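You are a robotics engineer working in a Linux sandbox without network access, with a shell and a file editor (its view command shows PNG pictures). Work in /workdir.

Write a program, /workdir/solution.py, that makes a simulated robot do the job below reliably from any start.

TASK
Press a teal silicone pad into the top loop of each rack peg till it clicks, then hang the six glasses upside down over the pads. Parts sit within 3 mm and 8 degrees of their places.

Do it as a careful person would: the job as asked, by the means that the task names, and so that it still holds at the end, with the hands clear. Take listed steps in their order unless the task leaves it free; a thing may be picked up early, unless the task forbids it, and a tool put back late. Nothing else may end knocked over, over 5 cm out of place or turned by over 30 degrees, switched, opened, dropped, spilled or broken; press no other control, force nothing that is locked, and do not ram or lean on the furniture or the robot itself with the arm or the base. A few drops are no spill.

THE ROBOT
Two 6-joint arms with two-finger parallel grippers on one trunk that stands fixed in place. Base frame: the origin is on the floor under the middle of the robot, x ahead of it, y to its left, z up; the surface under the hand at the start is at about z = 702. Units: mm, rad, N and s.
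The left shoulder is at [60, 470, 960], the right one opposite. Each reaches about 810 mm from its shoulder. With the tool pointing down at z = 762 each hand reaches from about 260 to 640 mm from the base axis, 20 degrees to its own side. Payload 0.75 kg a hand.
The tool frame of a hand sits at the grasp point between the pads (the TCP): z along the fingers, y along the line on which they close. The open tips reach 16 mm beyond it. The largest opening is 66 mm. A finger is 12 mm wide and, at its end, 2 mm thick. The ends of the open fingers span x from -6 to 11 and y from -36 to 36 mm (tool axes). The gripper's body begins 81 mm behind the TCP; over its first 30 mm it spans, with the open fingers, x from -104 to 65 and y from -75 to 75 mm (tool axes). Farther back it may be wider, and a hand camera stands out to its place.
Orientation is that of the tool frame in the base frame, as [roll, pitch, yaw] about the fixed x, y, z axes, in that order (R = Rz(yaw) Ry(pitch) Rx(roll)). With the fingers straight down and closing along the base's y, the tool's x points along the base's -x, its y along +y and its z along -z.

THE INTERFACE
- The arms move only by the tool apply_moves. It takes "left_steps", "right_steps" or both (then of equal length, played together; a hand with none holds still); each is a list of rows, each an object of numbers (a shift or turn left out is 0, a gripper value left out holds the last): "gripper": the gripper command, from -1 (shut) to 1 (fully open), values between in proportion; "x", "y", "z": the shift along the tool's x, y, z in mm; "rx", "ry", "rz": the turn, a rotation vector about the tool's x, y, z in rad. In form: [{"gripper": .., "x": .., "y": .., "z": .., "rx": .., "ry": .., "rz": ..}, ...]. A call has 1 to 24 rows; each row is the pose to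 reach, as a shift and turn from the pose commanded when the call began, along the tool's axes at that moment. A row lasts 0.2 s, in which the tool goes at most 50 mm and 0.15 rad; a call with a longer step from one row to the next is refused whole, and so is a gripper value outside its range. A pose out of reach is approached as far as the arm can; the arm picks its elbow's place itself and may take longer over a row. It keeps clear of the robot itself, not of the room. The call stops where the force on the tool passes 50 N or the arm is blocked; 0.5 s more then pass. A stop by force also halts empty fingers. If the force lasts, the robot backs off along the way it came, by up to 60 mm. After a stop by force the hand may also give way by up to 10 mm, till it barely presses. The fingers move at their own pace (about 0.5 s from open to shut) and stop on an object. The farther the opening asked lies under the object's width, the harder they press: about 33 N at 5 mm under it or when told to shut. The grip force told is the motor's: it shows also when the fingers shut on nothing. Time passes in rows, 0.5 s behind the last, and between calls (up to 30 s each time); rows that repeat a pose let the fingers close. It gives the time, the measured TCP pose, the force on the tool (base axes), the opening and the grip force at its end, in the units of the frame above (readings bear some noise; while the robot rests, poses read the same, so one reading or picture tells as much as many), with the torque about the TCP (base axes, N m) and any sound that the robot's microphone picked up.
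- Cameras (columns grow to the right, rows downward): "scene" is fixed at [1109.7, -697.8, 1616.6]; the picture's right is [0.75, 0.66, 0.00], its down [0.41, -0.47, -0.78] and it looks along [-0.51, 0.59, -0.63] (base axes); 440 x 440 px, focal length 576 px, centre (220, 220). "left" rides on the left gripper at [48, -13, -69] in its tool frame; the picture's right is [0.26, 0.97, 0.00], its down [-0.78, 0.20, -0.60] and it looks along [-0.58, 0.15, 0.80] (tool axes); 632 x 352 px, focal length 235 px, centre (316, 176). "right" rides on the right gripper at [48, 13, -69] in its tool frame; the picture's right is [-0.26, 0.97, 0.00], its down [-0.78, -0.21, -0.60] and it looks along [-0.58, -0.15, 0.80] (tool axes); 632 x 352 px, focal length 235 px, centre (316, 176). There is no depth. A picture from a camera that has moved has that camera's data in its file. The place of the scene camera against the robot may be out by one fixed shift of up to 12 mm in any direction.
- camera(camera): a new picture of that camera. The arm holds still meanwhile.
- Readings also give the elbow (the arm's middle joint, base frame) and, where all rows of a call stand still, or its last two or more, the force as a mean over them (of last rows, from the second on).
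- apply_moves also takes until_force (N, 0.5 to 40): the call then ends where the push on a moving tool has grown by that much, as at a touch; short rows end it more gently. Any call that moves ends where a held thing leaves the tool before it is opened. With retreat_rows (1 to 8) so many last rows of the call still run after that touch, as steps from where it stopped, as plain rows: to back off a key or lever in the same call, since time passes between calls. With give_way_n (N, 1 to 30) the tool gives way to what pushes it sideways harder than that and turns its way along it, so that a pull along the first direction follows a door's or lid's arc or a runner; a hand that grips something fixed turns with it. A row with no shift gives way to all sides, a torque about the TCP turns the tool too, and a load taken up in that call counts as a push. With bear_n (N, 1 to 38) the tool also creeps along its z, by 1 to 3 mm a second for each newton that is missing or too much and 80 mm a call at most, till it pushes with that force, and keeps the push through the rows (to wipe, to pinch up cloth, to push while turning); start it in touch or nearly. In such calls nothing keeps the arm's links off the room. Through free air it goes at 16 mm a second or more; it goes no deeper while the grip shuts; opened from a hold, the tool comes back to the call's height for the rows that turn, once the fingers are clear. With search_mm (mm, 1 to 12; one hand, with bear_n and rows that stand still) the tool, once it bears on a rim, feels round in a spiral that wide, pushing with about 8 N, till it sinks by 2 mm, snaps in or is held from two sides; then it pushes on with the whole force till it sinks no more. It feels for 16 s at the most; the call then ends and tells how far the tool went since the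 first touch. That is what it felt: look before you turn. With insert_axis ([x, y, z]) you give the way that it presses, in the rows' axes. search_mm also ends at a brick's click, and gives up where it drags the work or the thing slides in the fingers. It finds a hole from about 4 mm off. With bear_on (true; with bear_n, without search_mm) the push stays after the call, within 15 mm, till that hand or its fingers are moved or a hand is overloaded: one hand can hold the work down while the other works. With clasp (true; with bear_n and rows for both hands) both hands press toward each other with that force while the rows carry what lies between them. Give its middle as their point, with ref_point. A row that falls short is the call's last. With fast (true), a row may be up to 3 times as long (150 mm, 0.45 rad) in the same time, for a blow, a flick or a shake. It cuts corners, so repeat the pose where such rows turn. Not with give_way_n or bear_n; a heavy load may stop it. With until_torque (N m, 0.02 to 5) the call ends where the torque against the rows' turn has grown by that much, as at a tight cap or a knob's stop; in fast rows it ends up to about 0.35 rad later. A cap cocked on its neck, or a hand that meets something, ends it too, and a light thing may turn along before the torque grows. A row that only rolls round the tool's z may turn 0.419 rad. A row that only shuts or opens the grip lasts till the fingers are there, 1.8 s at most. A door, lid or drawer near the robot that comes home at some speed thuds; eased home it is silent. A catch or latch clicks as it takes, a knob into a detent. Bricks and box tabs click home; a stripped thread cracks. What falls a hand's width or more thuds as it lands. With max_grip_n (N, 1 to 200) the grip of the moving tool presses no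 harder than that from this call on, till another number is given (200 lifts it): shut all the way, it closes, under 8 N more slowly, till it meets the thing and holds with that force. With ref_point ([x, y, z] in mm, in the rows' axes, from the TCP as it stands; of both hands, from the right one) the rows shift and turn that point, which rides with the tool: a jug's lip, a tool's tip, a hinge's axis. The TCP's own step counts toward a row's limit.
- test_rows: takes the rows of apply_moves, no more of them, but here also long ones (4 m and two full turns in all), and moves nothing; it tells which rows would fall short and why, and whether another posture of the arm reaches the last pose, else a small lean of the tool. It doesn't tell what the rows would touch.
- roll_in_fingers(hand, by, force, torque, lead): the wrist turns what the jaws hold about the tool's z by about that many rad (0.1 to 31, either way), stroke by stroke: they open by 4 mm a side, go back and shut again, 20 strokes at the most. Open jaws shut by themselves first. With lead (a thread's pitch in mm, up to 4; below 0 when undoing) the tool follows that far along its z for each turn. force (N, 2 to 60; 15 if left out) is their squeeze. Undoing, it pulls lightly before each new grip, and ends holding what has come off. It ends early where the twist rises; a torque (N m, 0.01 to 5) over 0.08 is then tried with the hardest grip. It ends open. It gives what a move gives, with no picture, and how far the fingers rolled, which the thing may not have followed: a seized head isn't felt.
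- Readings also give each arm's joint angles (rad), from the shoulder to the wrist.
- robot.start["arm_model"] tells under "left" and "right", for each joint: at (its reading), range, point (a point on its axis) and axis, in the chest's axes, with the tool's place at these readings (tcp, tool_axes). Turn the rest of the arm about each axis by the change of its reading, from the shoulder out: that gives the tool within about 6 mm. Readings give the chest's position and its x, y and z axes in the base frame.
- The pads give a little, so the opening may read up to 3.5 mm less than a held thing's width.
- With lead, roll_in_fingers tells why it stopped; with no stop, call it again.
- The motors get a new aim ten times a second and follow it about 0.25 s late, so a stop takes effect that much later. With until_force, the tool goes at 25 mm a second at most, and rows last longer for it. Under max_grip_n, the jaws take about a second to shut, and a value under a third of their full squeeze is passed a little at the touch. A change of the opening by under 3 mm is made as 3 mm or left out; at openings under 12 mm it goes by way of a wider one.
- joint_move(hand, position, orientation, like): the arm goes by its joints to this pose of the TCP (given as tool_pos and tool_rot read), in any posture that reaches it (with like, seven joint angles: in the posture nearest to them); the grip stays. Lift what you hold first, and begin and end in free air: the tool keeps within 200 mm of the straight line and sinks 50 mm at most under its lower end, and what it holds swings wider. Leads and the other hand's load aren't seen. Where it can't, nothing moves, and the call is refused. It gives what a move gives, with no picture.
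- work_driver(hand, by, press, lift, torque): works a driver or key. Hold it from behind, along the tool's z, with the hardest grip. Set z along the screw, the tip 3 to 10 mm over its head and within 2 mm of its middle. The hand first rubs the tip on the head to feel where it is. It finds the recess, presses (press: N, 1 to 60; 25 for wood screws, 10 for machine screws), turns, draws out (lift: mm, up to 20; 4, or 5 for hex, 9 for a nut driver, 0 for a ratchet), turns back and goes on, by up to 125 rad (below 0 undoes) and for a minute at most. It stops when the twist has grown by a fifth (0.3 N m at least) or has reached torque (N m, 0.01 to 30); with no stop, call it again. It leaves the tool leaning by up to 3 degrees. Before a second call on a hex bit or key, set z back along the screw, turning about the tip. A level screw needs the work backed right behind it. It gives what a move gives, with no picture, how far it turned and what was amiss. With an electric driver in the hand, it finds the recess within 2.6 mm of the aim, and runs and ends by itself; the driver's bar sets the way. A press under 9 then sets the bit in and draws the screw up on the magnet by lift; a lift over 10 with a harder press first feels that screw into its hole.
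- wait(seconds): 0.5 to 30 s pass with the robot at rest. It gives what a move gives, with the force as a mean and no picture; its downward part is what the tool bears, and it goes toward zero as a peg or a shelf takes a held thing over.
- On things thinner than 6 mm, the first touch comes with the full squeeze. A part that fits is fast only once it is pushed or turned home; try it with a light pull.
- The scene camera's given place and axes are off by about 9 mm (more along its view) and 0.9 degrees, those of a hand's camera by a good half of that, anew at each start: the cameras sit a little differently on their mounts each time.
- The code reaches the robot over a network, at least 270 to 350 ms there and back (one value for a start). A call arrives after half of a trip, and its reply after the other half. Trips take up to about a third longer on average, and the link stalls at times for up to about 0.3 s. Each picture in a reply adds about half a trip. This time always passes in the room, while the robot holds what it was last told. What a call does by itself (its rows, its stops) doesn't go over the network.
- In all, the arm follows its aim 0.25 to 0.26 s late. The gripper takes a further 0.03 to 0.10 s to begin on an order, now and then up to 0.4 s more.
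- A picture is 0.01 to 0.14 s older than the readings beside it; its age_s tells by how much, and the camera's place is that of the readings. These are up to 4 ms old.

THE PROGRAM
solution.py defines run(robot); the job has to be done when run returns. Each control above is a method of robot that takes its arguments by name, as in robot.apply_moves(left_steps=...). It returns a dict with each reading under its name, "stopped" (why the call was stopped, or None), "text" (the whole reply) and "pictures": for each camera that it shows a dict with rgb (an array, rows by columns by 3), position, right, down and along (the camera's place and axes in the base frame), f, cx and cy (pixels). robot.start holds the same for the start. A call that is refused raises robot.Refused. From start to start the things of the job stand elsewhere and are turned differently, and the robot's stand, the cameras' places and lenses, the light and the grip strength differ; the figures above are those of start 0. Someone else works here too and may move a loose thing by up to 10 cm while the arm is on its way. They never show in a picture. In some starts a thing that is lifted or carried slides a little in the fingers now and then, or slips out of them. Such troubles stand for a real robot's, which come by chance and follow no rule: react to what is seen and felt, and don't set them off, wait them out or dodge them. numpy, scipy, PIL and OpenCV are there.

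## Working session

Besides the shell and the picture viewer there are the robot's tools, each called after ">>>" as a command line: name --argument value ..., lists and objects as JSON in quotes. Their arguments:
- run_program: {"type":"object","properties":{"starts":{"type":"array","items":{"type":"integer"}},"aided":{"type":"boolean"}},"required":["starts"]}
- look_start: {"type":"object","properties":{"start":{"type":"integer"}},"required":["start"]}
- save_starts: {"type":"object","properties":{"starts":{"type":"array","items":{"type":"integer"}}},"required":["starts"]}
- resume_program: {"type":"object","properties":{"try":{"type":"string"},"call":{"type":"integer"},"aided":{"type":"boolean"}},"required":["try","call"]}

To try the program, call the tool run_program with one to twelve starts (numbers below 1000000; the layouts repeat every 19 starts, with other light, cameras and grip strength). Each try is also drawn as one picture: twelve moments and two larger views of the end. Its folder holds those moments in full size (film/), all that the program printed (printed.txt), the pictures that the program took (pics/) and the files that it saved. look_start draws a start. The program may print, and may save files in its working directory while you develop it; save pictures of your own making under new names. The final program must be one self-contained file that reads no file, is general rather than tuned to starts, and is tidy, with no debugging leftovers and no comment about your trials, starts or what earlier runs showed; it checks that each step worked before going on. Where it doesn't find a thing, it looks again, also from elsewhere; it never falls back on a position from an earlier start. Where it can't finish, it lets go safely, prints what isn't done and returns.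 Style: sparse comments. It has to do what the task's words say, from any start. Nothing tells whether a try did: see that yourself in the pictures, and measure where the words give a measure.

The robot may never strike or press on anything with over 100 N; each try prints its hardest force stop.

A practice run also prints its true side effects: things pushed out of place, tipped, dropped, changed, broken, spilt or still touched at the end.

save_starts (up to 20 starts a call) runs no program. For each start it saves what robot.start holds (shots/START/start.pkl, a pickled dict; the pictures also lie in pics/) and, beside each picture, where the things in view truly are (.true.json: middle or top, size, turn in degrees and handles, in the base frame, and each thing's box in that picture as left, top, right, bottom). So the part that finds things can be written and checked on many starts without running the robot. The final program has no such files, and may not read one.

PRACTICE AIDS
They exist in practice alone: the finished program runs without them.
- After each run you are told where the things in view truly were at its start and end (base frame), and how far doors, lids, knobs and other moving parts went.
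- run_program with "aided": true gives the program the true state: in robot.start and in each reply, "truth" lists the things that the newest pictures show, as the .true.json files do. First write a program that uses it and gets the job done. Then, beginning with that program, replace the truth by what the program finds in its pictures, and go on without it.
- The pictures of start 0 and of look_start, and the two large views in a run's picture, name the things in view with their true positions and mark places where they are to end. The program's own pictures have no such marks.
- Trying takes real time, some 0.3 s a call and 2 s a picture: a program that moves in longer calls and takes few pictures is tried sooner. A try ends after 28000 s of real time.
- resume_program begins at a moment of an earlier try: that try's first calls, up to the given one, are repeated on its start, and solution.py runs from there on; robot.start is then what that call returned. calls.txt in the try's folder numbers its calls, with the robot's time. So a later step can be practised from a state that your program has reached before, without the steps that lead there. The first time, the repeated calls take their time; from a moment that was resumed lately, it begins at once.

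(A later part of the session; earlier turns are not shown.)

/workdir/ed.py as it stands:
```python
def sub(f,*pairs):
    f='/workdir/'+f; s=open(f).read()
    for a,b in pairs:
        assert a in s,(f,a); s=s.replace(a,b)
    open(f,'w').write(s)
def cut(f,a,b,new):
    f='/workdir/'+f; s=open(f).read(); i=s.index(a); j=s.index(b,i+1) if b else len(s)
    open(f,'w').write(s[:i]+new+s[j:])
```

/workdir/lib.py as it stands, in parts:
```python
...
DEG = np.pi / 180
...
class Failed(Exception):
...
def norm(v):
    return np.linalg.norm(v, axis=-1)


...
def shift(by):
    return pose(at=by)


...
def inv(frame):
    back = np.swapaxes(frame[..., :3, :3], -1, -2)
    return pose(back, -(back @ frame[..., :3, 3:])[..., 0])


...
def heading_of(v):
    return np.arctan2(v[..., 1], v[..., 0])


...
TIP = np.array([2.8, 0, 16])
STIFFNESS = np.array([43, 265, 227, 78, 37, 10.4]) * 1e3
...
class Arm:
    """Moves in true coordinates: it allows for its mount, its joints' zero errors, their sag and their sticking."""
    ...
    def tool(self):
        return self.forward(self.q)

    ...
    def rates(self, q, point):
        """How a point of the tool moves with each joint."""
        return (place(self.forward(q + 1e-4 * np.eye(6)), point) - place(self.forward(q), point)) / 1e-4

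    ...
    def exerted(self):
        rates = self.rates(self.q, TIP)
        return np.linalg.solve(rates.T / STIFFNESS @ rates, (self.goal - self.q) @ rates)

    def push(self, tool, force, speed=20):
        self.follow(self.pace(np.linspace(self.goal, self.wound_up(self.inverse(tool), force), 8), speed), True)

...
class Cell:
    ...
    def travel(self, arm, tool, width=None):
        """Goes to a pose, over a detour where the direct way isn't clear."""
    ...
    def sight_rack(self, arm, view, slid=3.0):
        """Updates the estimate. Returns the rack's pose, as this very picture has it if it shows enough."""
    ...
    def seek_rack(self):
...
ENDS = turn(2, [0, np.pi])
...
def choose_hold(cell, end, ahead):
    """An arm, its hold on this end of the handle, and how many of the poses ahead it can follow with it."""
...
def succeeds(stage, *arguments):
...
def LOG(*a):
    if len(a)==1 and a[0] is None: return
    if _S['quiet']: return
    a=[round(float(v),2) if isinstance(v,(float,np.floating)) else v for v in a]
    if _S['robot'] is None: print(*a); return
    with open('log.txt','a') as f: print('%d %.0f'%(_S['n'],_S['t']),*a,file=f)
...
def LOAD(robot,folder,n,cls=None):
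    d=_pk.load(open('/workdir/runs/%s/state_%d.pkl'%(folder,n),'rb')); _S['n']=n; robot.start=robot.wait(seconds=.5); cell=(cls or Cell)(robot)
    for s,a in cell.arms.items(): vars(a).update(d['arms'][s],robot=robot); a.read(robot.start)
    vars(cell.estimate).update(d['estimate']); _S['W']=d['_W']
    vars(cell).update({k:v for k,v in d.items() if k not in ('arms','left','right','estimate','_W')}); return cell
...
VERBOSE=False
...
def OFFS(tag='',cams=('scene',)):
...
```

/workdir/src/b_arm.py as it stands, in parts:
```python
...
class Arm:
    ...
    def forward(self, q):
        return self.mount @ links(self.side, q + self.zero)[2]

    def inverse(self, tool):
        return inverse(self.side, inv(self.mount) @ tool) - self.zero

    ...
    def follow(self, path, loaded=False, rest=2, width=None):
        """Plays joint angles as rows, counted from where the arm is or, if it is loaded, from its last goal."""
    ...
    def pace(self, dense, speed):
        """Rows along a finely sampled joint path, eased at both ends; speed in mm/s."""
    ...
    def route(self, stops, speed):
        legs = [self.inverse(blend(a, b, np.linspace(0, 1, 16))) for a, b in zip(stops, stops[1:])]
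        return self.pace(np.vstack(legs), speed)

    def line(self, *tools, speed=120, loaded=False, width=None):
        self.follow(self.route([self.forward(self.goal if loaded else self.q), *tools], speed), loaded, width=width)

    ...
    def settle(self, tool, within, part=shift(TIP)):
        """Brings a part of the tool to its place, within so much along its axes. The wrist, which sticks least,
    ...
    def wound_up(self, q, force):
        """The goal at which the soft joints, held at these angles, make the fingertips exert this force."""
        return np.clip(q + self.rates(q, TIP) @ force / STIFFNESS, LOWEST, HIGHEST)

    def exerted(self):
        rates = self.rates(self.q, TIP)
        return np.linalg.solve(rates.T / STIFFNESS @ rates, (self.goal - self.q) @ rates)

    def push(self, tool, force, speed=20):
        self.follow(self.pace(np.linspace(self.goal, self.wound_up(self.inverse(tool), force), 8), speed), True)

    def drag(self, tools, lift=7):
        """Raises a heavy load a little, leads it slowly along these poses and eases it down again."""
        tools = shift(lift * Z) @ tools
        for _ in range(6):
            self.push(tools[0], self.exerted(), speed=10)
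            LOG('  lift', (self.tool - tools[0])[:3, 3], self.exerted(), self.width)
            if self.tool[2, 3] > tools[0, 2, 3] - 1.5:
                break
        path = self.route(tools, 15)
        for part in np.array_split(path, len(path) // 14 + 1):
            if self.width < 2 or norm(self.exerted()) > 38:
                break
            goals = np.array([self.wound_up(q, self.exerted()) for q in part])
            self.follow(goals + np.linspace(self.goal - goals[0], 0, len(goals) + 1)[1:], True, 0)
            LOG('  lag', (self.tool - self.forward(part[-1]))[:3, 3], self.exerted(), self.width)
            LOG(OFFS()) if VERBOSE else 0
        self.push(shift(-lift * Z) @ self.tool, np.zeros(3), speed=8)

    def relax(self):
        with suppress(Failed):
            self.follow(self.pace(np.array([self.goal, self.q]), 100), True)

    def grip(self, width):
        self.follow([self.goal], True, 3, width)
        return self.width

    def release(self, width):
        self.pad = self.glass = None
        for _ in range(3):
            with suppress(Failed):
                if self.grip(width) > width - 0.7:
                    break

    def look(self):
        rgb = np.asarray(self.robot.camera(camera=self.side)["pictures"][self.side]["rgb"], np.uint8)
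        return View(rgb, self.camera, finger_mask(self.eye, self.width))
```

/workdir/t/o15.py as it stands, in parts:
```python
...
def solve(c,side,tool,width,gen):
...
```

```bash
cd /workdir && sed 's/  */ /g; s/\[ /[/g' runs/080_start12/log.txt | grep -v "true glass\|SAVED"
```

```text
677 1519 by pads [0. 0. 0.54 -1.52 2.22 0. ] [0.79]
677 1519 sight right 49 [-1.03 0.56 -0.61] [-3.85 -3.79 -4.1 ] 20.95
677 1519 slide: off 324.18 [383.02 -227.56] -30.13
678 1519 OFFS [384.0, -227.0, 811.0] -120.0 0 mean [-0.83 -0.15] [[0, -1], [-1, 0], [0, -1], [-1, 1], [-2, 0], [-1, 0]] 180
678 1519 hold right 89.97 0.0 30.0 -90.0 7.4 10 15
678 1519 hold left 89.97 -40.0 20.0 -90.0 8.56 15 15
682 1528 sight left 43 [-0.75 -0.38 0.15] [0.6 -2.65 -0.81] 3.56
682 1528 seen [0. 0. 0. 0. 0. 0.]
689 1540 OFFS grip [384.0, -227.0, 811.0] -120.0 0 mean [-0.98 -0.23] [[0, -1], [-1, 0], [0, -1], [-2, 0], [-2, 0], [-1, 0]] 180
690 1543 lift [-0.4 0.49 -7.01] [-2.69 4.81 3.68] 6.1
691 1546 lift [-1.13 2.8 -7.37] [-1.85 3.35 5.4 ] 6.2
692 1548 lift [-0.2 2.14 -6.94] [-2.2 3.81 7.72] 6.1
693 1551 lift [0.28 0.87 -5.82] [-3.81 6.42 10.51] 6.0
694 1554 lift [-0.6 -0.41 -3.89] [-5.35 9.17 12.76] 6.0
695 1556 lift [-0.71 0.47 -4.51] [-6.09 10.51 14.71] 6.0
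696 1559 lag [-20.48 -14.07 -7.38] [-8.36 18.94 19.84] 6.4
697 1559 OFFS [391.0, -217.0, 811.0] -122.0 0 mean [-0.65 -0.99] [[0, -2], [0, -2], [0, -2], [-2, 0], [-2, 0], [0, -1]] 180
698 1562 ! stopped in row 8 (left hand): the force on the tool passed its limit at 50 N (the readings are from after the stop); the commanded pose is now the measured one None
701 1568 FAILED the left arm was stopped in row 8 (left hand): the force on the tool passed its limit at 50 N (the readings are from after the stop); the commanded pose is now the measured one
705 1577 by pads [0. 0. -0.18 -1.76 4.52 0. ] [0.83]
705 1577 sight right 54 [-0.45 0.02 -0.07] [1.01 -0.03 -5.76] 11.81
705 1577 survey 0 pads [] glasses []
707 1579 by pads [0. 0. -0.02 -0.32 -0.01 0. ] [0.83]
707 1579 sight right 49 [-1.27 0.03 0.1 ] [0.35 -4.88 -8.12] 27.71
707 1579 slide: off 291.32 [405.15 -197.29] -35.66
708 1579 OFFS [406.0, -196.0, 811.0] -125.0 0 mean [-0.01 -1.12] [[1, -2], [0, -1], [1, -1], [-1, 0], [-1, 0], [0, -2]] 180
708 1579 hold right 89.97 0.0 30.0 -90.0 7.4 8 13
708 1579 hold left 89.97 -40.0 20.0 -90.0 8.56 13 13
712 1589 sight left 23 [-1.06 -5.32 2.85] [16.37 -0.51 -14.48] 119.54
712 1589 seen [0. 0. 0. 0. 0. 0.]
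717 1598 OFFS grip [406.0, -196.0, 811.0] -125.0 0 mean [-0.01 -1.12] [[1, -2], [0, -1], [1, -1], [-1, 0], [-1, 0], [0, -2]] 180
718 1601 lift [-0.46 0.51 -7.13] [-3.29 5.03 4.13] 5.8
719 1603 lift [-1.07 1.18 -7.15] [-4.1 6.29 6.92] 5.9
720 1606 lift [-0.76 1.1 -7.24] [-5.29 8.11 10. ] 5.9
721 1608 lift [-0.95 1.1 -7.24] [-6.25 9.61 13. ] 5.9
722 1611 lift [-0.63 0.04 -6.62] [-8.41 13. 16.54] 5.8
723 1614 lift [-0.64 0.52 -7.02] [-10.09 15.62 19.99] 5.8
724 1616 ! stopped in row 7 (left hand): the force on the tool passed its limit at 50 N (the readings are from after the stop); the commanded pose is now the measured one None
727 1622 FAILED the left arm was stopped in row 7 (left hand): the force on the tool passed its limit at 50 N (the readings are from after the stop); the commanded pose is now the measured one
731 1630 by pads [0. 0. 0.99 -1.42 6.55 0. ] [0.83]
731 1630 sight right 45 [-0.59 0.14 -0.56] [-0.19 -2.18 -3.14] 7.34
731 1630 survey 0 pads [] glasses []
733 1633 by pads [0. 0. -0.24 0.55 -0.17 0. ] [0.83]
733 1633 sight right 57 [-0.88 -0.01 -0.53] [0.05 -3.38 -4.28] 14.34
733 1633 slide: off 289.64 [405.39 -195.55] -35.16
734 1633 OFFS [406.0, -194.0, 811.0] -125.0 0 mean [0.1 -1.4] [[0, -2], [0, -2], [1, -1], [-1, -1], [-1, 0], [1, -2]] 180
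734 1633 hold right 89.97 0.0 30.0 -90.0 7.4 8 13
734 1633 hold left 89.97 -40.0 20.0 -90.0 8.56 13 13
738 1642 sight left 22 [-5.16 -7.85 3.5 ] [36.57 -8.48 25.51] 19.95
738 1642 seen [0. 0. 0. 0. 0. 0.]
746 1656 OFFS grip [406.0, -194.0, 811.0] -125.0 0 mean [0.1 -1.4] [[0, -2], [0, -2], [1, -1], [-1, -1], [-1, 0], [1, -2]] 180
747 1659 lift [-1.19 1.68 -6.76] [-1.12 1.75 2.85] 5.9
748 1661 lift [-1.16 1.59 -6.75] [-1.34 2.1 5.1 ] 5.8
749 1664 lift [-1.06 1.21 -6.44] [-1.93 3.01 7.51] 5.8
750 1666 lift [-1.6 -0.58 -4.53] [-3.16 5.13 9.77] 5.8
751 1669 lift [-1.17 -0.46 -4.82] [-4.75 7.73 12.35] 5.8
752 1671 lift [-1.16 0.13 -5.02] [-5.69 9.32 14.65] 5.8
753 1675 ! stopped in row 13 (left hand): the force on the tool passed its limit at 50 N (the readings are from after the stop); the commanded pose is now the measured one None
756 1680 FAILED the left arm was stopped in row 13 (left hand): the force on the tool passed its limit at 50 N (the readings are from after the stop); the commanded pose is now the measured one
760 1689 by pads [0. 0. 1.84 3.76 8.32 0. ] [0.83]
760 1689 sight right 47 [-0.72 0.13 -0.61] [-0.88 -2.73 -3.56] 10.02
760 1689 survey 0 pads [] glasses []
762 1692 by pads [0. 0. 0.04 -0.02 0.34 0. ] [0.83]
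762 1692 sight right 36 [0.82 0.6 0.65] [55.51 -26.92 -24.97] 52.15
762 1692 slide: off 287.66 [405.65 -193.43] -34.6
763 1692 OFFS [406.0, -193.0, 811.0] -124.0 0 mean [-0.38 -1.08] [[0, -2], [-1, -1], [1, -1], [-1, 0], [-2, -1], [0, -1]] 180
763 1692 hold right 89.97 0.0 30.0 -90.0 7.4 8 13
763 1692 hold left 89.97 -40.0 20.0 -90.0 8.56 13 13
767 1702 sight left 24 [-5.09 -8.33 5.2 ] [38.33 -8.15 30.28] 46.0
767 1702 seen [0. 0. 0. 0. 0. 0.]
773 1712 OFFS grip [406.0, -193.0, 811.0] -124.0 0 mean [-0.47 -0.94] [[0, -2], [-1, -1], [0, 0], [-1, 0], [-2, -1], [0, -1]] 180
774 1715 lift [-1.08 1.49 -7.05] [-0.87 1.37 2.6 ] 6.0
775 1718 lift [-0.98 1.39 -7.16] [-1.7 2.62 5.36] 5.9
776 1720 lift [-1.08 1.39 -7.15] [-2.42 3.71 8.09] 6.0
777 1723 lift [-1.28 0.99 -6.55] [-3.11 4.81 10.64] 5.9
778 1725 lift [-1.87 0.8 -5.94] [-3.21 5.15 12.71] 5.9
779 1728 lift [-2.87 -2.34 -1.98] [-4.25 7.34 14.17] 5.8
780 1732 lag [-24.88 -23.2 -7.11] [-11.22 23.77 22.39] 6.2
781 1732 OFFS [407.0, -191.0, 811.0] -124.0 0 mean [-0.7 -1.27] [[-1, -2], [-1, -2], [0, -2], [-2, 0], [-2, 0], [0, -2]] 180
782 1734 ! stopped in row 4 (left hand): the force on the tool passed its limit at 50 N (the readings are from after the stop); the commanded pose is now the measured one None
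785 1740 FAILED the left arm was stopped in row 4 (left hand): the force on the tool passed its limit at 50 N (the readings are from after the stop); the commanded pose is now the measured one
789 1748 by pads [0. 0. 2.94 6.76 8.64 0. ] [0.84]
789 1748 sight right 37 [-0.87 2.14 -1.88] [51.22 -36.18 -49.76] 287.29
789 1748 survey 0 pads [] glasses []
791 1751 by pads [0. 0. 0.09 0.31 0.33 0. ] [0.83]
791 1751 sight right 38 [-0.87 1.83 -2.15] [54.16 -36.03 -47.19] 188.33
791 1751 slide: off 283.09 [407.24 -188.77] -34.08
792 1751 OFFS [408.0, -188.0, 811.0] -124.0 0 mean [-0.62 -1.77] [[0, -2], [-1, -2], [1, -1], [-2, -1], [-2, -1], [0, -2]] 180
792 1751 hold right 89.97 0.0 30.0 -90.0 7.4 8 13
792 1751 hold left 89.97 -40.0 20.0 -90.0 8.56 13 13
796 1761 sight left 35 [-0.15 -0.4 0.15] [1.5 -0.12 2.87] 0.27
796 1761 seen [0. 0. 0. 0. 0. 0.]
802 1771 OFFS grip [408.0, -187.0, 811.0] -124.0 0 mean [-0.21 -2.7 ] [[0, -4], [0, -3], [1, -2], [-1, -2], [-2, -2], [1, -3]] 180
803 1774 lift [-1.87 1.95 -7.16] [0.26 -0.4 1.94] 5.9
804 1777 lift [-0.29 0.88 -6.65] [-1.47 2.12 5.1 ] 5.8
805 1779 lift [-2.09 -0.33 -4.43] [-1.86 3.01 6.88] 5.8
806 1782 lift [-1.68 -1.2 -3.61] [-3.18 5.32 9. ] 5.8
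807 1784 lift [-0.37 -0.68 -4.72] [-5.57 9.01 12.09] 5.8
808 1786 lift [-0.5 -0.02 -5.14] [-7.19 11.5 14.89] 5.8
809 1790 lag [-6. -3.28 -6.73] [-8.15 14.01 18.16] 5.9
810 1790 OFFS [427.0, -162.0, 811.0] -127.0 0 mean [-0.19 -2.1 ] [[0, -3], [-1, -2], [0, -2], [-1, -1], [-2, -2], [2, -2]] 180
811 1792 ! stopped in row 7 (left hand): the force on the tool passed its limit at 50 N (the readings are from after the stop); the commanded pose is now the measured one None
814 1798 FAILED the left arm was stopped in row 7 (left hand): the force on the tool passed its limit at 50 N (the readings are from after the stop); the commanded pose is now the measured one
818 1807 by pads [0. 0. -0.13 -1.24 4.55 0. ] [0.84]
818 1807 sight right 32 [-0.68 3.3 -3.11] [33.7 -32.98 -28.08] 42.95
818 1807 survey 0 pads [] glasses []
820 1810 by pads [0. 0. -0.3 0.33 0.15 0. ] [0.85]
820 1810 sight right 29 [-1.4 0.52 -0.14] [54. -41.15 -26.74] 34.34
820 1810 slide: off 254.63 [427.21 -162.59] -37.61
821 1810 OFFS [427.0, -161.0, 811.0] -127.0 0 mean [0.21 -2.17] [[1, -3], [0, -2], [1, -3], [-1, -1], [-2, -1], [2, -3]] 180
821 1810 hold right 89.97 0.0 30.0 -90.0 7.4 6 11
821 1810 hold left 89.97 -40.0 10.0 -90.0 8.31 11 11
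825 1819 sight left 39 [-0.19 -0.11 0.37] [0.54 0.32 -0.32] 1.18
825 1819 seen [0. 0. 0. 0. 0. 0.]
829 1826 OFFS grip [427.0, -161.0, 811.0] -127.0 0 mean [0.48 -1.97] [[1, -3], [0, -2], [1, -3], [-1, -1], [-1, -1], [2, -2]] 180
830 1829 lift [-0.04 -0.11 -7.05] [-4. 5.43 4.98] 5.4
831 1832 lift [-0.43 0.29 -7.16] [-6.11 8.28 8.7 ] 5.5
832 1834 lift [-0.44 0.28 -7.16] [-8.11 11. 12.42] 5.5
833 1837 lift [-0.94 0.77 -7.07] [-9.08 12.37 15.58] 5.4
834 1840 lift [-0.97 0.76 -6.99] [-9.94 13.58 18.68] 5.5
835 1843 lift [-0.26 0.29 -6.47] [-11.74 15.99 22.13] 5.4
836 1845 ! stopped in row 6 (left hand): the force on the tool passed its limit at 50 N (the readings are from after the stop); the commanded pose is now the measured one None
839 1851 FAILED the left arm was stopped in row 6 (left hand): the force on the tool passed its limit at 50 N (the readings are from after the stop); the commanded pose is now the measured one
843 1859 by pads [0. 0. -0.7 0.76 4.38 0. ] [0.84]
843 1859 sight right 30 [0.27 2.6 -2.77] [39.22 -24.38 -26.92] 38.02
843 1859 survey 0 pads [] glasses []
845 1862 by pads [0. 0. -0.1 -0.21 0.81 0. ] [0.84]
845 1862 sight right 34 [4.11 3.8 -4.19] [37.61 6.79 -24.55] 407.48
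845 1862 slide: off 253.13 [427.98 -161.22] -37.48
846 1862 OFFS [428.0, -160.0, 811.0] -127.0 0 mean [0.21 -2.17] [[1, -3], [0, -2], [1, -3], [-1, -1], [-2, -1], [2, -3]] 180
846 1862 hold right 89.97 0.0 30.0 -90.0 7.4 6 11
846 1862 hold left 89.97 -40.0 10.0 -90.0 8.31 11 11
850 1872 sight left 38 [-0.3 -0.37 0.33] [0.61 -0.09 -1.51] 0.73
850 1872 seen [0. 0. 0. 0. 0. 0.]
856 1882 OFFS grip [428.0, -160.0, 811.0] -127.0 0 mean [0.48 -1.97] [[1, -3], [0, -2], [1, -3], [-1, -1], [-1, -1], [2, -2]] 180
857 1885 lift [-1.02 0.94 -6.74] [-1.64 2.2 3.07] 5.8
858 1888 lift [-2.52 1.59 -6.26] [-0.61 1.02 4.55] 5.8
859 1890 lift [-1.8 -0.04 -4.41] [-1.05 1.83 6.31] 5.6
860 1893 lift [-1.72 -0.15 -4.32] [-1.59 2.78 8.12] 5.6
861 1895 lift [-1.11 -1.52 -3.39] [-3.62 5.75 10.53] 5.6
862 1897 lift [-1.19 -1.51 -3.48] [-5.61 8.71 12.96] 5.6
863 1901 lag [-17.74 -20.13 -6.76] [-13.19 23.04 21.12] 5.9
864 1901 OFFS [431.0, -154.0, 811.0] -126.0 0 mean [1.19 -2.98] [[1, -4], [1, -3], [2, -3], [0, -2], [0, -2], [3, -3]] 180
865 1904 lag [-2.47 1.61 -8.77] [-13.09 23.15 24.68] 5.2
866 1904 OFFS [455.0, -109.0, 811.0] -127.0 0 mean [3.73 -10.33] [[2, -10], [3, -10], [6, -10], [1, -9], [2, -9], [8, -13]] 180
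867 1907 ! stopped in row 4 (left hand): the force on the tool passed its limit at 50 N (the readings are from after the stop); the commanded pose is now the measured one None
870 1913 FAILED the left arm was stopped in row 4 (left hand): the force on the tool passed its limit at 50 N (the readings are from after the stop); the commanded pose is now the measured one
877 1922 FINAL [[2.4, -11.2], [2.1, -10.5], [3.5, -10.7], [1.1, -9.5], [1.4, -9.6], [5.4, -11.7]] max 12.83 tilts 180
```

```bash
cd /workdir && cat > t/e34.py <<'EOF'
FROM=('068_start12',673)
def drag(self,tools,lift=7):
    for f in (0,4,8,12,16,20,24):
        self.push(tools[0],f*Z,speed=10)
        LOG(f,(self.tool-tools[0])[:3,3],'lag',((self.goal-self.q)*1e3).round(),'model',(self.rates(self.q,TIP)@(f*Z)/STIFFNESS*1e3).round(),'read',self.force,'ex',self.exerted().round())
        if self.tool[2,3]>tools[0,2,3]+6: break
    LOG('q',self.q); OFFS()
    self.push(tools[0],0*Z,speed=8)
    raise Failed('end')
Arm.drag=drag
def _run(robot):
    cell=LOAD(robot,*FROM); cell.home=cell.way[0]
    succeeds(return_rack,cell,0)
EOF
python build.py t/e34.py
```

```text
(no output)
```

>>> resume_program --try "068_start12" --call 673 --aided true

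```text
start 12: the program ran to its end; ended at 1574 s after 27 calls; force stops 0; side effects: drip tray was pushed out of place; picture: runs/081_start12/film.png
truly, at the start (base frame, mm): embossed glass middle [375.0, 415.0, 748.0], turned -102.0 degrees; embossed glass middle [510.0, 428.0, 748.0], turned -69.0 degrees; embossed glass middle [401.0, 299.0, 748.0], turned 99.0 degrees; embossed glass middle [557.0, 191.0, 748.0], turned 30.0 degrees; embossed glass middle [520.0, 316.0, 748.0], turned -84.0 degrees; embossed glass middle [758.0, 328.0, 748.0], turned -66.0 degrees; silicone pad middle [624.0, -192.0, 704.0], turned -137.0 degrees; silicone pad middle [509.0, -183.0, 704.0], turned 108.0 degrees; silicone pad middle [404.0, -7.0, 704.0], turned 83.0 degrees; silicone pad middle [584.0, -353.0, 704.0], turned 80.0 degrees; silicone pad middle [450.0, -90.0, 704.0], turned -59.0 degrees; silicone pad middle [476.0, -311.0, 704.0], turned -98.0 degrees; glass rack middle [593.0, 11.0, 811.0], turned -78.0 degrees; drip tray middle [593.0, 11.0, 704.0], turned -78.0 degrees
truly, at the end (base frame, mm): embossed glass middle [437.0, -267.0, 831.0], turned -166.0 degrees; embossed glass middle [485.0, -185.0, 831.0], turned -171.0 degrees; embossed glass middle [326.0, -201.0, 831.0], turned -170.0 degrees; embossed glass middle [375.0, -119.0, 831.0], turned 16.0 degrees; embossed glass middle [390.0, -347.0, 831.0], turned -127.0 degrees; embossed glass middle [280.0, -283.0, 831.0], turned 80.0 degrees; glass rack middle [386.0, -226.0, 811.0], turned -121.0 degrees; drip tray middle [385.0, -226.0, 704.0], turned -121.0 degrees; folded paper middle [634.0, -287.0, 702.0], its own corners [[624.0, -224.0, 709.0], [638.0, -350.0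, 696.0], [645.0, -349.0, 696.0], [629.0, -224.0, 709.0]], 100% lying open; folded paper middle [741.0, -219.0, 710.0], its own corners [[704.0, -291.0, 696.0], [772.0, -207.0, 697.0], [729.0, -187.0, 715.0], [700.0, -288.0, 698.0]], 100% lying open; folded paper middle [689.0, -329.0, 699.0], its own corners [[698.0, -268.0, 696.0], [675.0, -390.0, 704.0], [682.0, -391.0, 704.0], [703.0, -269.0, 696.0]], 100% lying open; folded paper middle [703.0, -308.0, 704.0], its own corners [[642.0, -307.0, 701.0], [733.0, -328.0, 701.0], [735.0, -291.0, 699.0], [642.0, -301.0, 700.0]], 100% lying open; folded paper middle [709.0, -361.0, 707.0], its own corners [[646.0, -376.0, 707.0], [774.0, -352.0, 709.0], [773.0, -345.0, 708.0], [645.0, -370.0, 706.0]], 100% lying open; folded paper middle [727.0, -337.0, 699.0], its own corners [[730.0, -267.0, 696.0], [707.0, -375.0, 696.0], [741.0, -378.0, 696.0], [735.0, -267.0, 696.0]], 100% lying open
Broke off a step: end
```

```bash
cd /workdir && ./L 081_start12 | tail -11
```

```text
678 1519 hold right 89.97 0.0 30.0 -90.0 7.4 10 15
678 1519 hold left 89.97 -40.0 20.0 -90.0 8.56 15 15
682 1528 seen [0. 0. 0. 0. 0. 0.]
690 1544 0 [-0.12 -0.01 -0.01] lag [-1. -0. 1. 4. -1. -10.] model [0. 0. 0. 0. 0. 0.] read [7.6 -11.9 -0.6] ex [0. -0. -0.]
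691 1547 4 [0.4 -0.28 0.01] lag [0. -10. -12. 3. -9. -9.] model [0. -11. -8. -0. -16. -1.] read [4.3 -7.5 -6.1] ex [-1. 1. 4.]
692 1550 8 [1.41 -1.15 0.32] lag [1. -23. -18. 5. -17. -11.] model [1. -22. -16. -0. -33. -1.] read [-4.6 7.5 -12.4] ex [-2. 4. 9.]
693 1554 12 [-0.28 -5.76 5.51] lag [-4. -34. -19. 4. -20. -10.] model [1. -33. -24. -0. -50. -2.] read [-4.3 5. -13.8] ex [-4. 7. 13.]
694 1557 16 [-1.57 -10.07 10.3 ] lag [-8. -45. -20. 5. -22. 0.] model [2. -45. -32. -1. -68. -3.] read [-1.4 1.5 -17.5] ex [-6. 12. 17.]
694 1557 q [1.04 1. 0.68 -0.02 0.66 -1.22]
695 1557 OFFS [383.0, -232.0, 817.0] -121.0 3 mean [-0.1 -1.16] [[1, -2], [0, -1], [1, -2], [-1, 0], [-1, 0], [0, -2]] 177
Broke off a step: end
```

```bash
cd /workdir && python - <<'EOF'
from ed import *
cut('src/b_arm.py','    def exerted(self','    def relax(','''    def push(self, tool, force, speed=20):
        self.follow(self.pace(np.linspace(self.goal, self.wound_up(self.inverse(tool), force), 8), speed), True)

    def drag(self, tools, lift=7):
        """Raises a heavy load a little, leads it slowly along these poses and eases it down again."""
        force, tools = np.zeros(3), shift(lift * Z) @ tools
        while force[2] < 17:
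            self.push(tools[0], force, speed=10)
            LOG('  lift', (self.tool - tools[0])[:3, 3], force[2], self.width)
            if self.tool[2, 3] > tools[0, 2, 3] - 2:
                break
            force += 2.5 * Z
        path = self.route(tools, 12)
        for part in np.split(path, [i for i in (4, 8, 13, *range(20, 400, 14)) if i < len(path)]):
            goals = np.array([self.wound_up(q, force) for q in part])
            self.follow(goals + np.linspace(self.goal - goals[0], 0, len(goals) + 1)[1:], True, 0)
            rates = self.rates(self.q, TIP)
            give, lead = rates.T / STIFFNESS @ rates, (self.goal - self.q) @ rates
            force[2] = np.clip(np.linalg.solve(give, lead)[2], -6, 18)
            force[:2] = np.linalg.solve(give[:2, :2], lead[:2] - give[:2, 2] * force[2])
            LOG('  lag', (self.tool - self.forward(part[-1]))[:3, 3], force, self.width, round(heading_of((self.tool @ inv(self.forward(part[-1])))[:3, 0]) / DEG, 1), norm(self.force))
            LOG(OFFS()) if VERBOSE else 0
            if self.width < 3.5 or norm(force) > 30:
                break
        self.push(shift(-lift * Z) @ self.tool, np.zeros(3), speed=8)

''')
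EOF
cat > t/e35.py <<'EOF'
FROM=('068_start12',673); VERBOSE=True
def _run(robot):
    cell=LOAD(robot,*FROM); cell.home=cell.way[0]; cell.seek_rack()
    ahead=np.vstack([cell.rack[None],cell.way[::-1][1:]]); ahead[:,2,3]=cell.table
    arm,hold,count=choose_hold(cell,ENDS[0],ahead)
    cell.travel(arm, cell.rack @ hold @ shift(-45 * Z), width=20)
    rack = cell.sight_rack(arm, arm.look())
    for back in (22, 0):
        arm.line(rack @ hold @ shift(-back * Z), speed=40)
        arm.settle(rack @ hold @ shift(-back * Z), (3, 1.2, 2))
    arm.grip(0); ahead[0]=cell.rack
    arm.drag(ahead[:count] @ inv(cell.rack) @ arm.tool)
    arm.release(20); arm.line(arm.tool @ shift(-45 * Z), speed=60); OFFS()
EOF
python build.py t/e35.py
```

```text
(no output)
```

>>> resume_program --try "068_start12" --call 673 --aided true

```text
start 12: the program ran to its end; ended at 1568 s after 30 calls; force stops 0; side effects: drip tray was pushed out of place; picture: runs/082_start12/film.png
truly, at the start (base frame, mm): embossed glass middle [375.0, 415.0, 748.0], turned -102.0 degrees; embossed glass middle [510.0, 428.0, 748.0], turned -69.0 degrees; embossed glass middle [401.0, 299.0, 748.0], turned 99.0 degrees; embossed glass middle [557.0, 191.0, 748.0], turned 30.0 degrees; embossed glass middle [520.0, 316.0, 748.0], turned -84.0 degrees; embossed glass middle [758.0, 328.0, 748.0], turned -66.0 degrees; silicone pad middle [624.0, -192.0, 704.0], turned -137.0 degrees; silicone pad middle [509.0, -183.0, 704.0], turned 108.0 degrees; silicone pad middle [404.0, -7.0, 704.0], turned 83.0 degrees; silicone pad middle [584.0, -353.0, 704.0], turned 80.0 degrees; silicone pad middle [450.0, -90.0, 704.0], turned -59.0 degrees; silicone pad middle [476.0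, -311.0, 704.0], turned -98.0 degrees; glass rack middle [593.0, 11.0, 811.0], turned -78.0 degrees; drip tray middle [593.0, 11.0, 704.0], turned -78.0 degrees
truly, at the end (base frame, mm): embossed glass middle [463.0, -255.0, 831.0], turned -157.0 degrees; embossed glass middle [497.0, -172.0, 831.0], turned -162.0 degrees; embossed glass middle [343.0, -207.0, 831.0], turned -161.0 degrees; embossed glass middle [377.0, -124.0, 831.0], turned 24.0 degrees; embossed glass middle [422.0, -365.0, 831.0], turned -114.0 degrees; embossed glass middle [312.0, -290.0, 831.0], turned 89.0 degrees; glass rack middle [403.0, -233.0, 811.0], turned -112.0 degrees; drip tray middle [404.0, -232.0, 704.0], turned -112.0 degrees; folded paper middle [634.0, -287.0, 702.0], its own corners [[624.0, -224.0, 709.0], [638.0, -350.0, 696.0], [645.0, -349.0, 696.0], [629.0, -224.0, 709.0]], 100% lying open; folded paper middle [689.0, -329.0, 699.0], its own corners [[698.0, -268.0, 696.0], [675.0, -390.0, 704.0], [682.0, -391.0, 704.0], [703.0, -269.0, 696.0]], 100% lying open; folded paper middle [703.0, -308.0, 704.0], its own corners [[642.0, -307.0, 701.0], [733.0, -328.0, 701.0], [735.0, -291.0, 699.0], [642.0, -301.0, 700.0]], 100% lying open; folded paper middle [709.0, -361.0, 707.0], its own corners [[646.0, -376.0, 707.0], [774.0, -352.0, 709.0], [773.0, -345.0, 708.0], [645.0, -370.0, 706.0]], 100% lying open; folded paper middle [741.0, -219.0, 710.0], its own corners [[704.0, -291.0, 696.0], [772.0, -207.0, 697.0], [729.0, -187.0, 715.0], [700.0, -288.0, 698.0]], 100% lying open; crisp box middle [602.0, -538.0, 717.0], turned -99.0 degrees; folded paper middle [727.0, -337.0, 699.0], its own corners [[730.0, -267.0, 696.0], [707.0, -375.0, 696.0], [741.0, -378.0, 696.0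], [735.0, -267.0, 696.0]], 100% lying open; folded paper middle [726.0, -405.0, 704.0], its own corners [[674.0, -423.0, 703.0], [752.0, -409.0, 696.0], [745.0, -385.0, 705.0], [672.0, -418.0, 705.0]], 100% lying open
```

```bash
cd /workdir && ./L 082_start12 | tail -n +4
```

```text
677 1519 hold right -89.97 -30.0 0.0 90.0 12.77 16 16
683 1533 lift [-0.59 0.05 -6.89] 0.0 6.0
684 1535 lift [-1.7 -0.12 -6.77] 2.5 6.0
685 1537 lift [-2.02 -0.08 -6.76] 5.0 6.0
686 1539 lift [-2.25 -0.1 -6.37] 7.5 6.0
687 1541 lift [-1.15 0.96 -4.61] 10.0 6.0
688 1543 lift [-0.93 1.26 -4.22] 12.5 6.0
689 1544 lift [-0.23 2.1 -2.46] 15.0 6.0
690 1546 lag [-1.05 0.46 3.17] [2.86 0.67 11.52] 6.1 0.7 14.51
691 1546 OFFS [386.0, -225.0, 817.0] -119.0 3 mean [-0.09 0.49] [[1, 0], [0, 0], [1, 1], [-1, 1], [-1, 1], [0, 0]] 177
692 1548 lag [-1.74 -4.58 1.53] [6.45 2.84 7.1 ] 5.8 0.4 18.39
693 1548 OFFS [389.0, -226.0, 817.0] -120.0 3 mean [-0.05 0.12] [[1, -1], [0, 0], [1, 0], [-1, 1], [-1, 1], [0, 0]] 177
694 1551 lag [-0.35 -1.45 -0.08] [7. 3.35 6.75] 5.4 0.6 19.23
695 1551 OFFS [392.0, -223.0, 819.0] -119.0 3 mean [-0.26 0.41] [[0, -1], [0, 0], [0, 1], [-1, 1], [-1, 1], [0, 0]] 177
696 1554 lag [4.66 -5.08 3.31] [5.49 4.43 3.52] 4.6 -0.1 22.91
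697 1554 OFFS [398.0, -223.0, 823.0] -116.0 5 mean [-0.32 1.89] [[0, 1], [0, 2], [0, 2], [-2, 2], [-2, 3], [0, 2]] 175
698 1558 lag [10.34 -5.05 5.35] [0.35 4.32 0.72] 1.3 -1.2 19.42
699 1558 OFFS [409.0, -215.0, 830.0] -112.0 9 mean [-0.58 3.01] [[0, 2], [0, 3], [0, 4], [-2, 2], [-2, 3], [0, 4]] 171
703 1568 OFFS [403.0, -233.0, 811.0] -112.0 0 mean [-0.11 5.37] [[-1, 6], [0, 11], [4, -13], [-2, 4], [-2, 10], [1, 14]] 177
```

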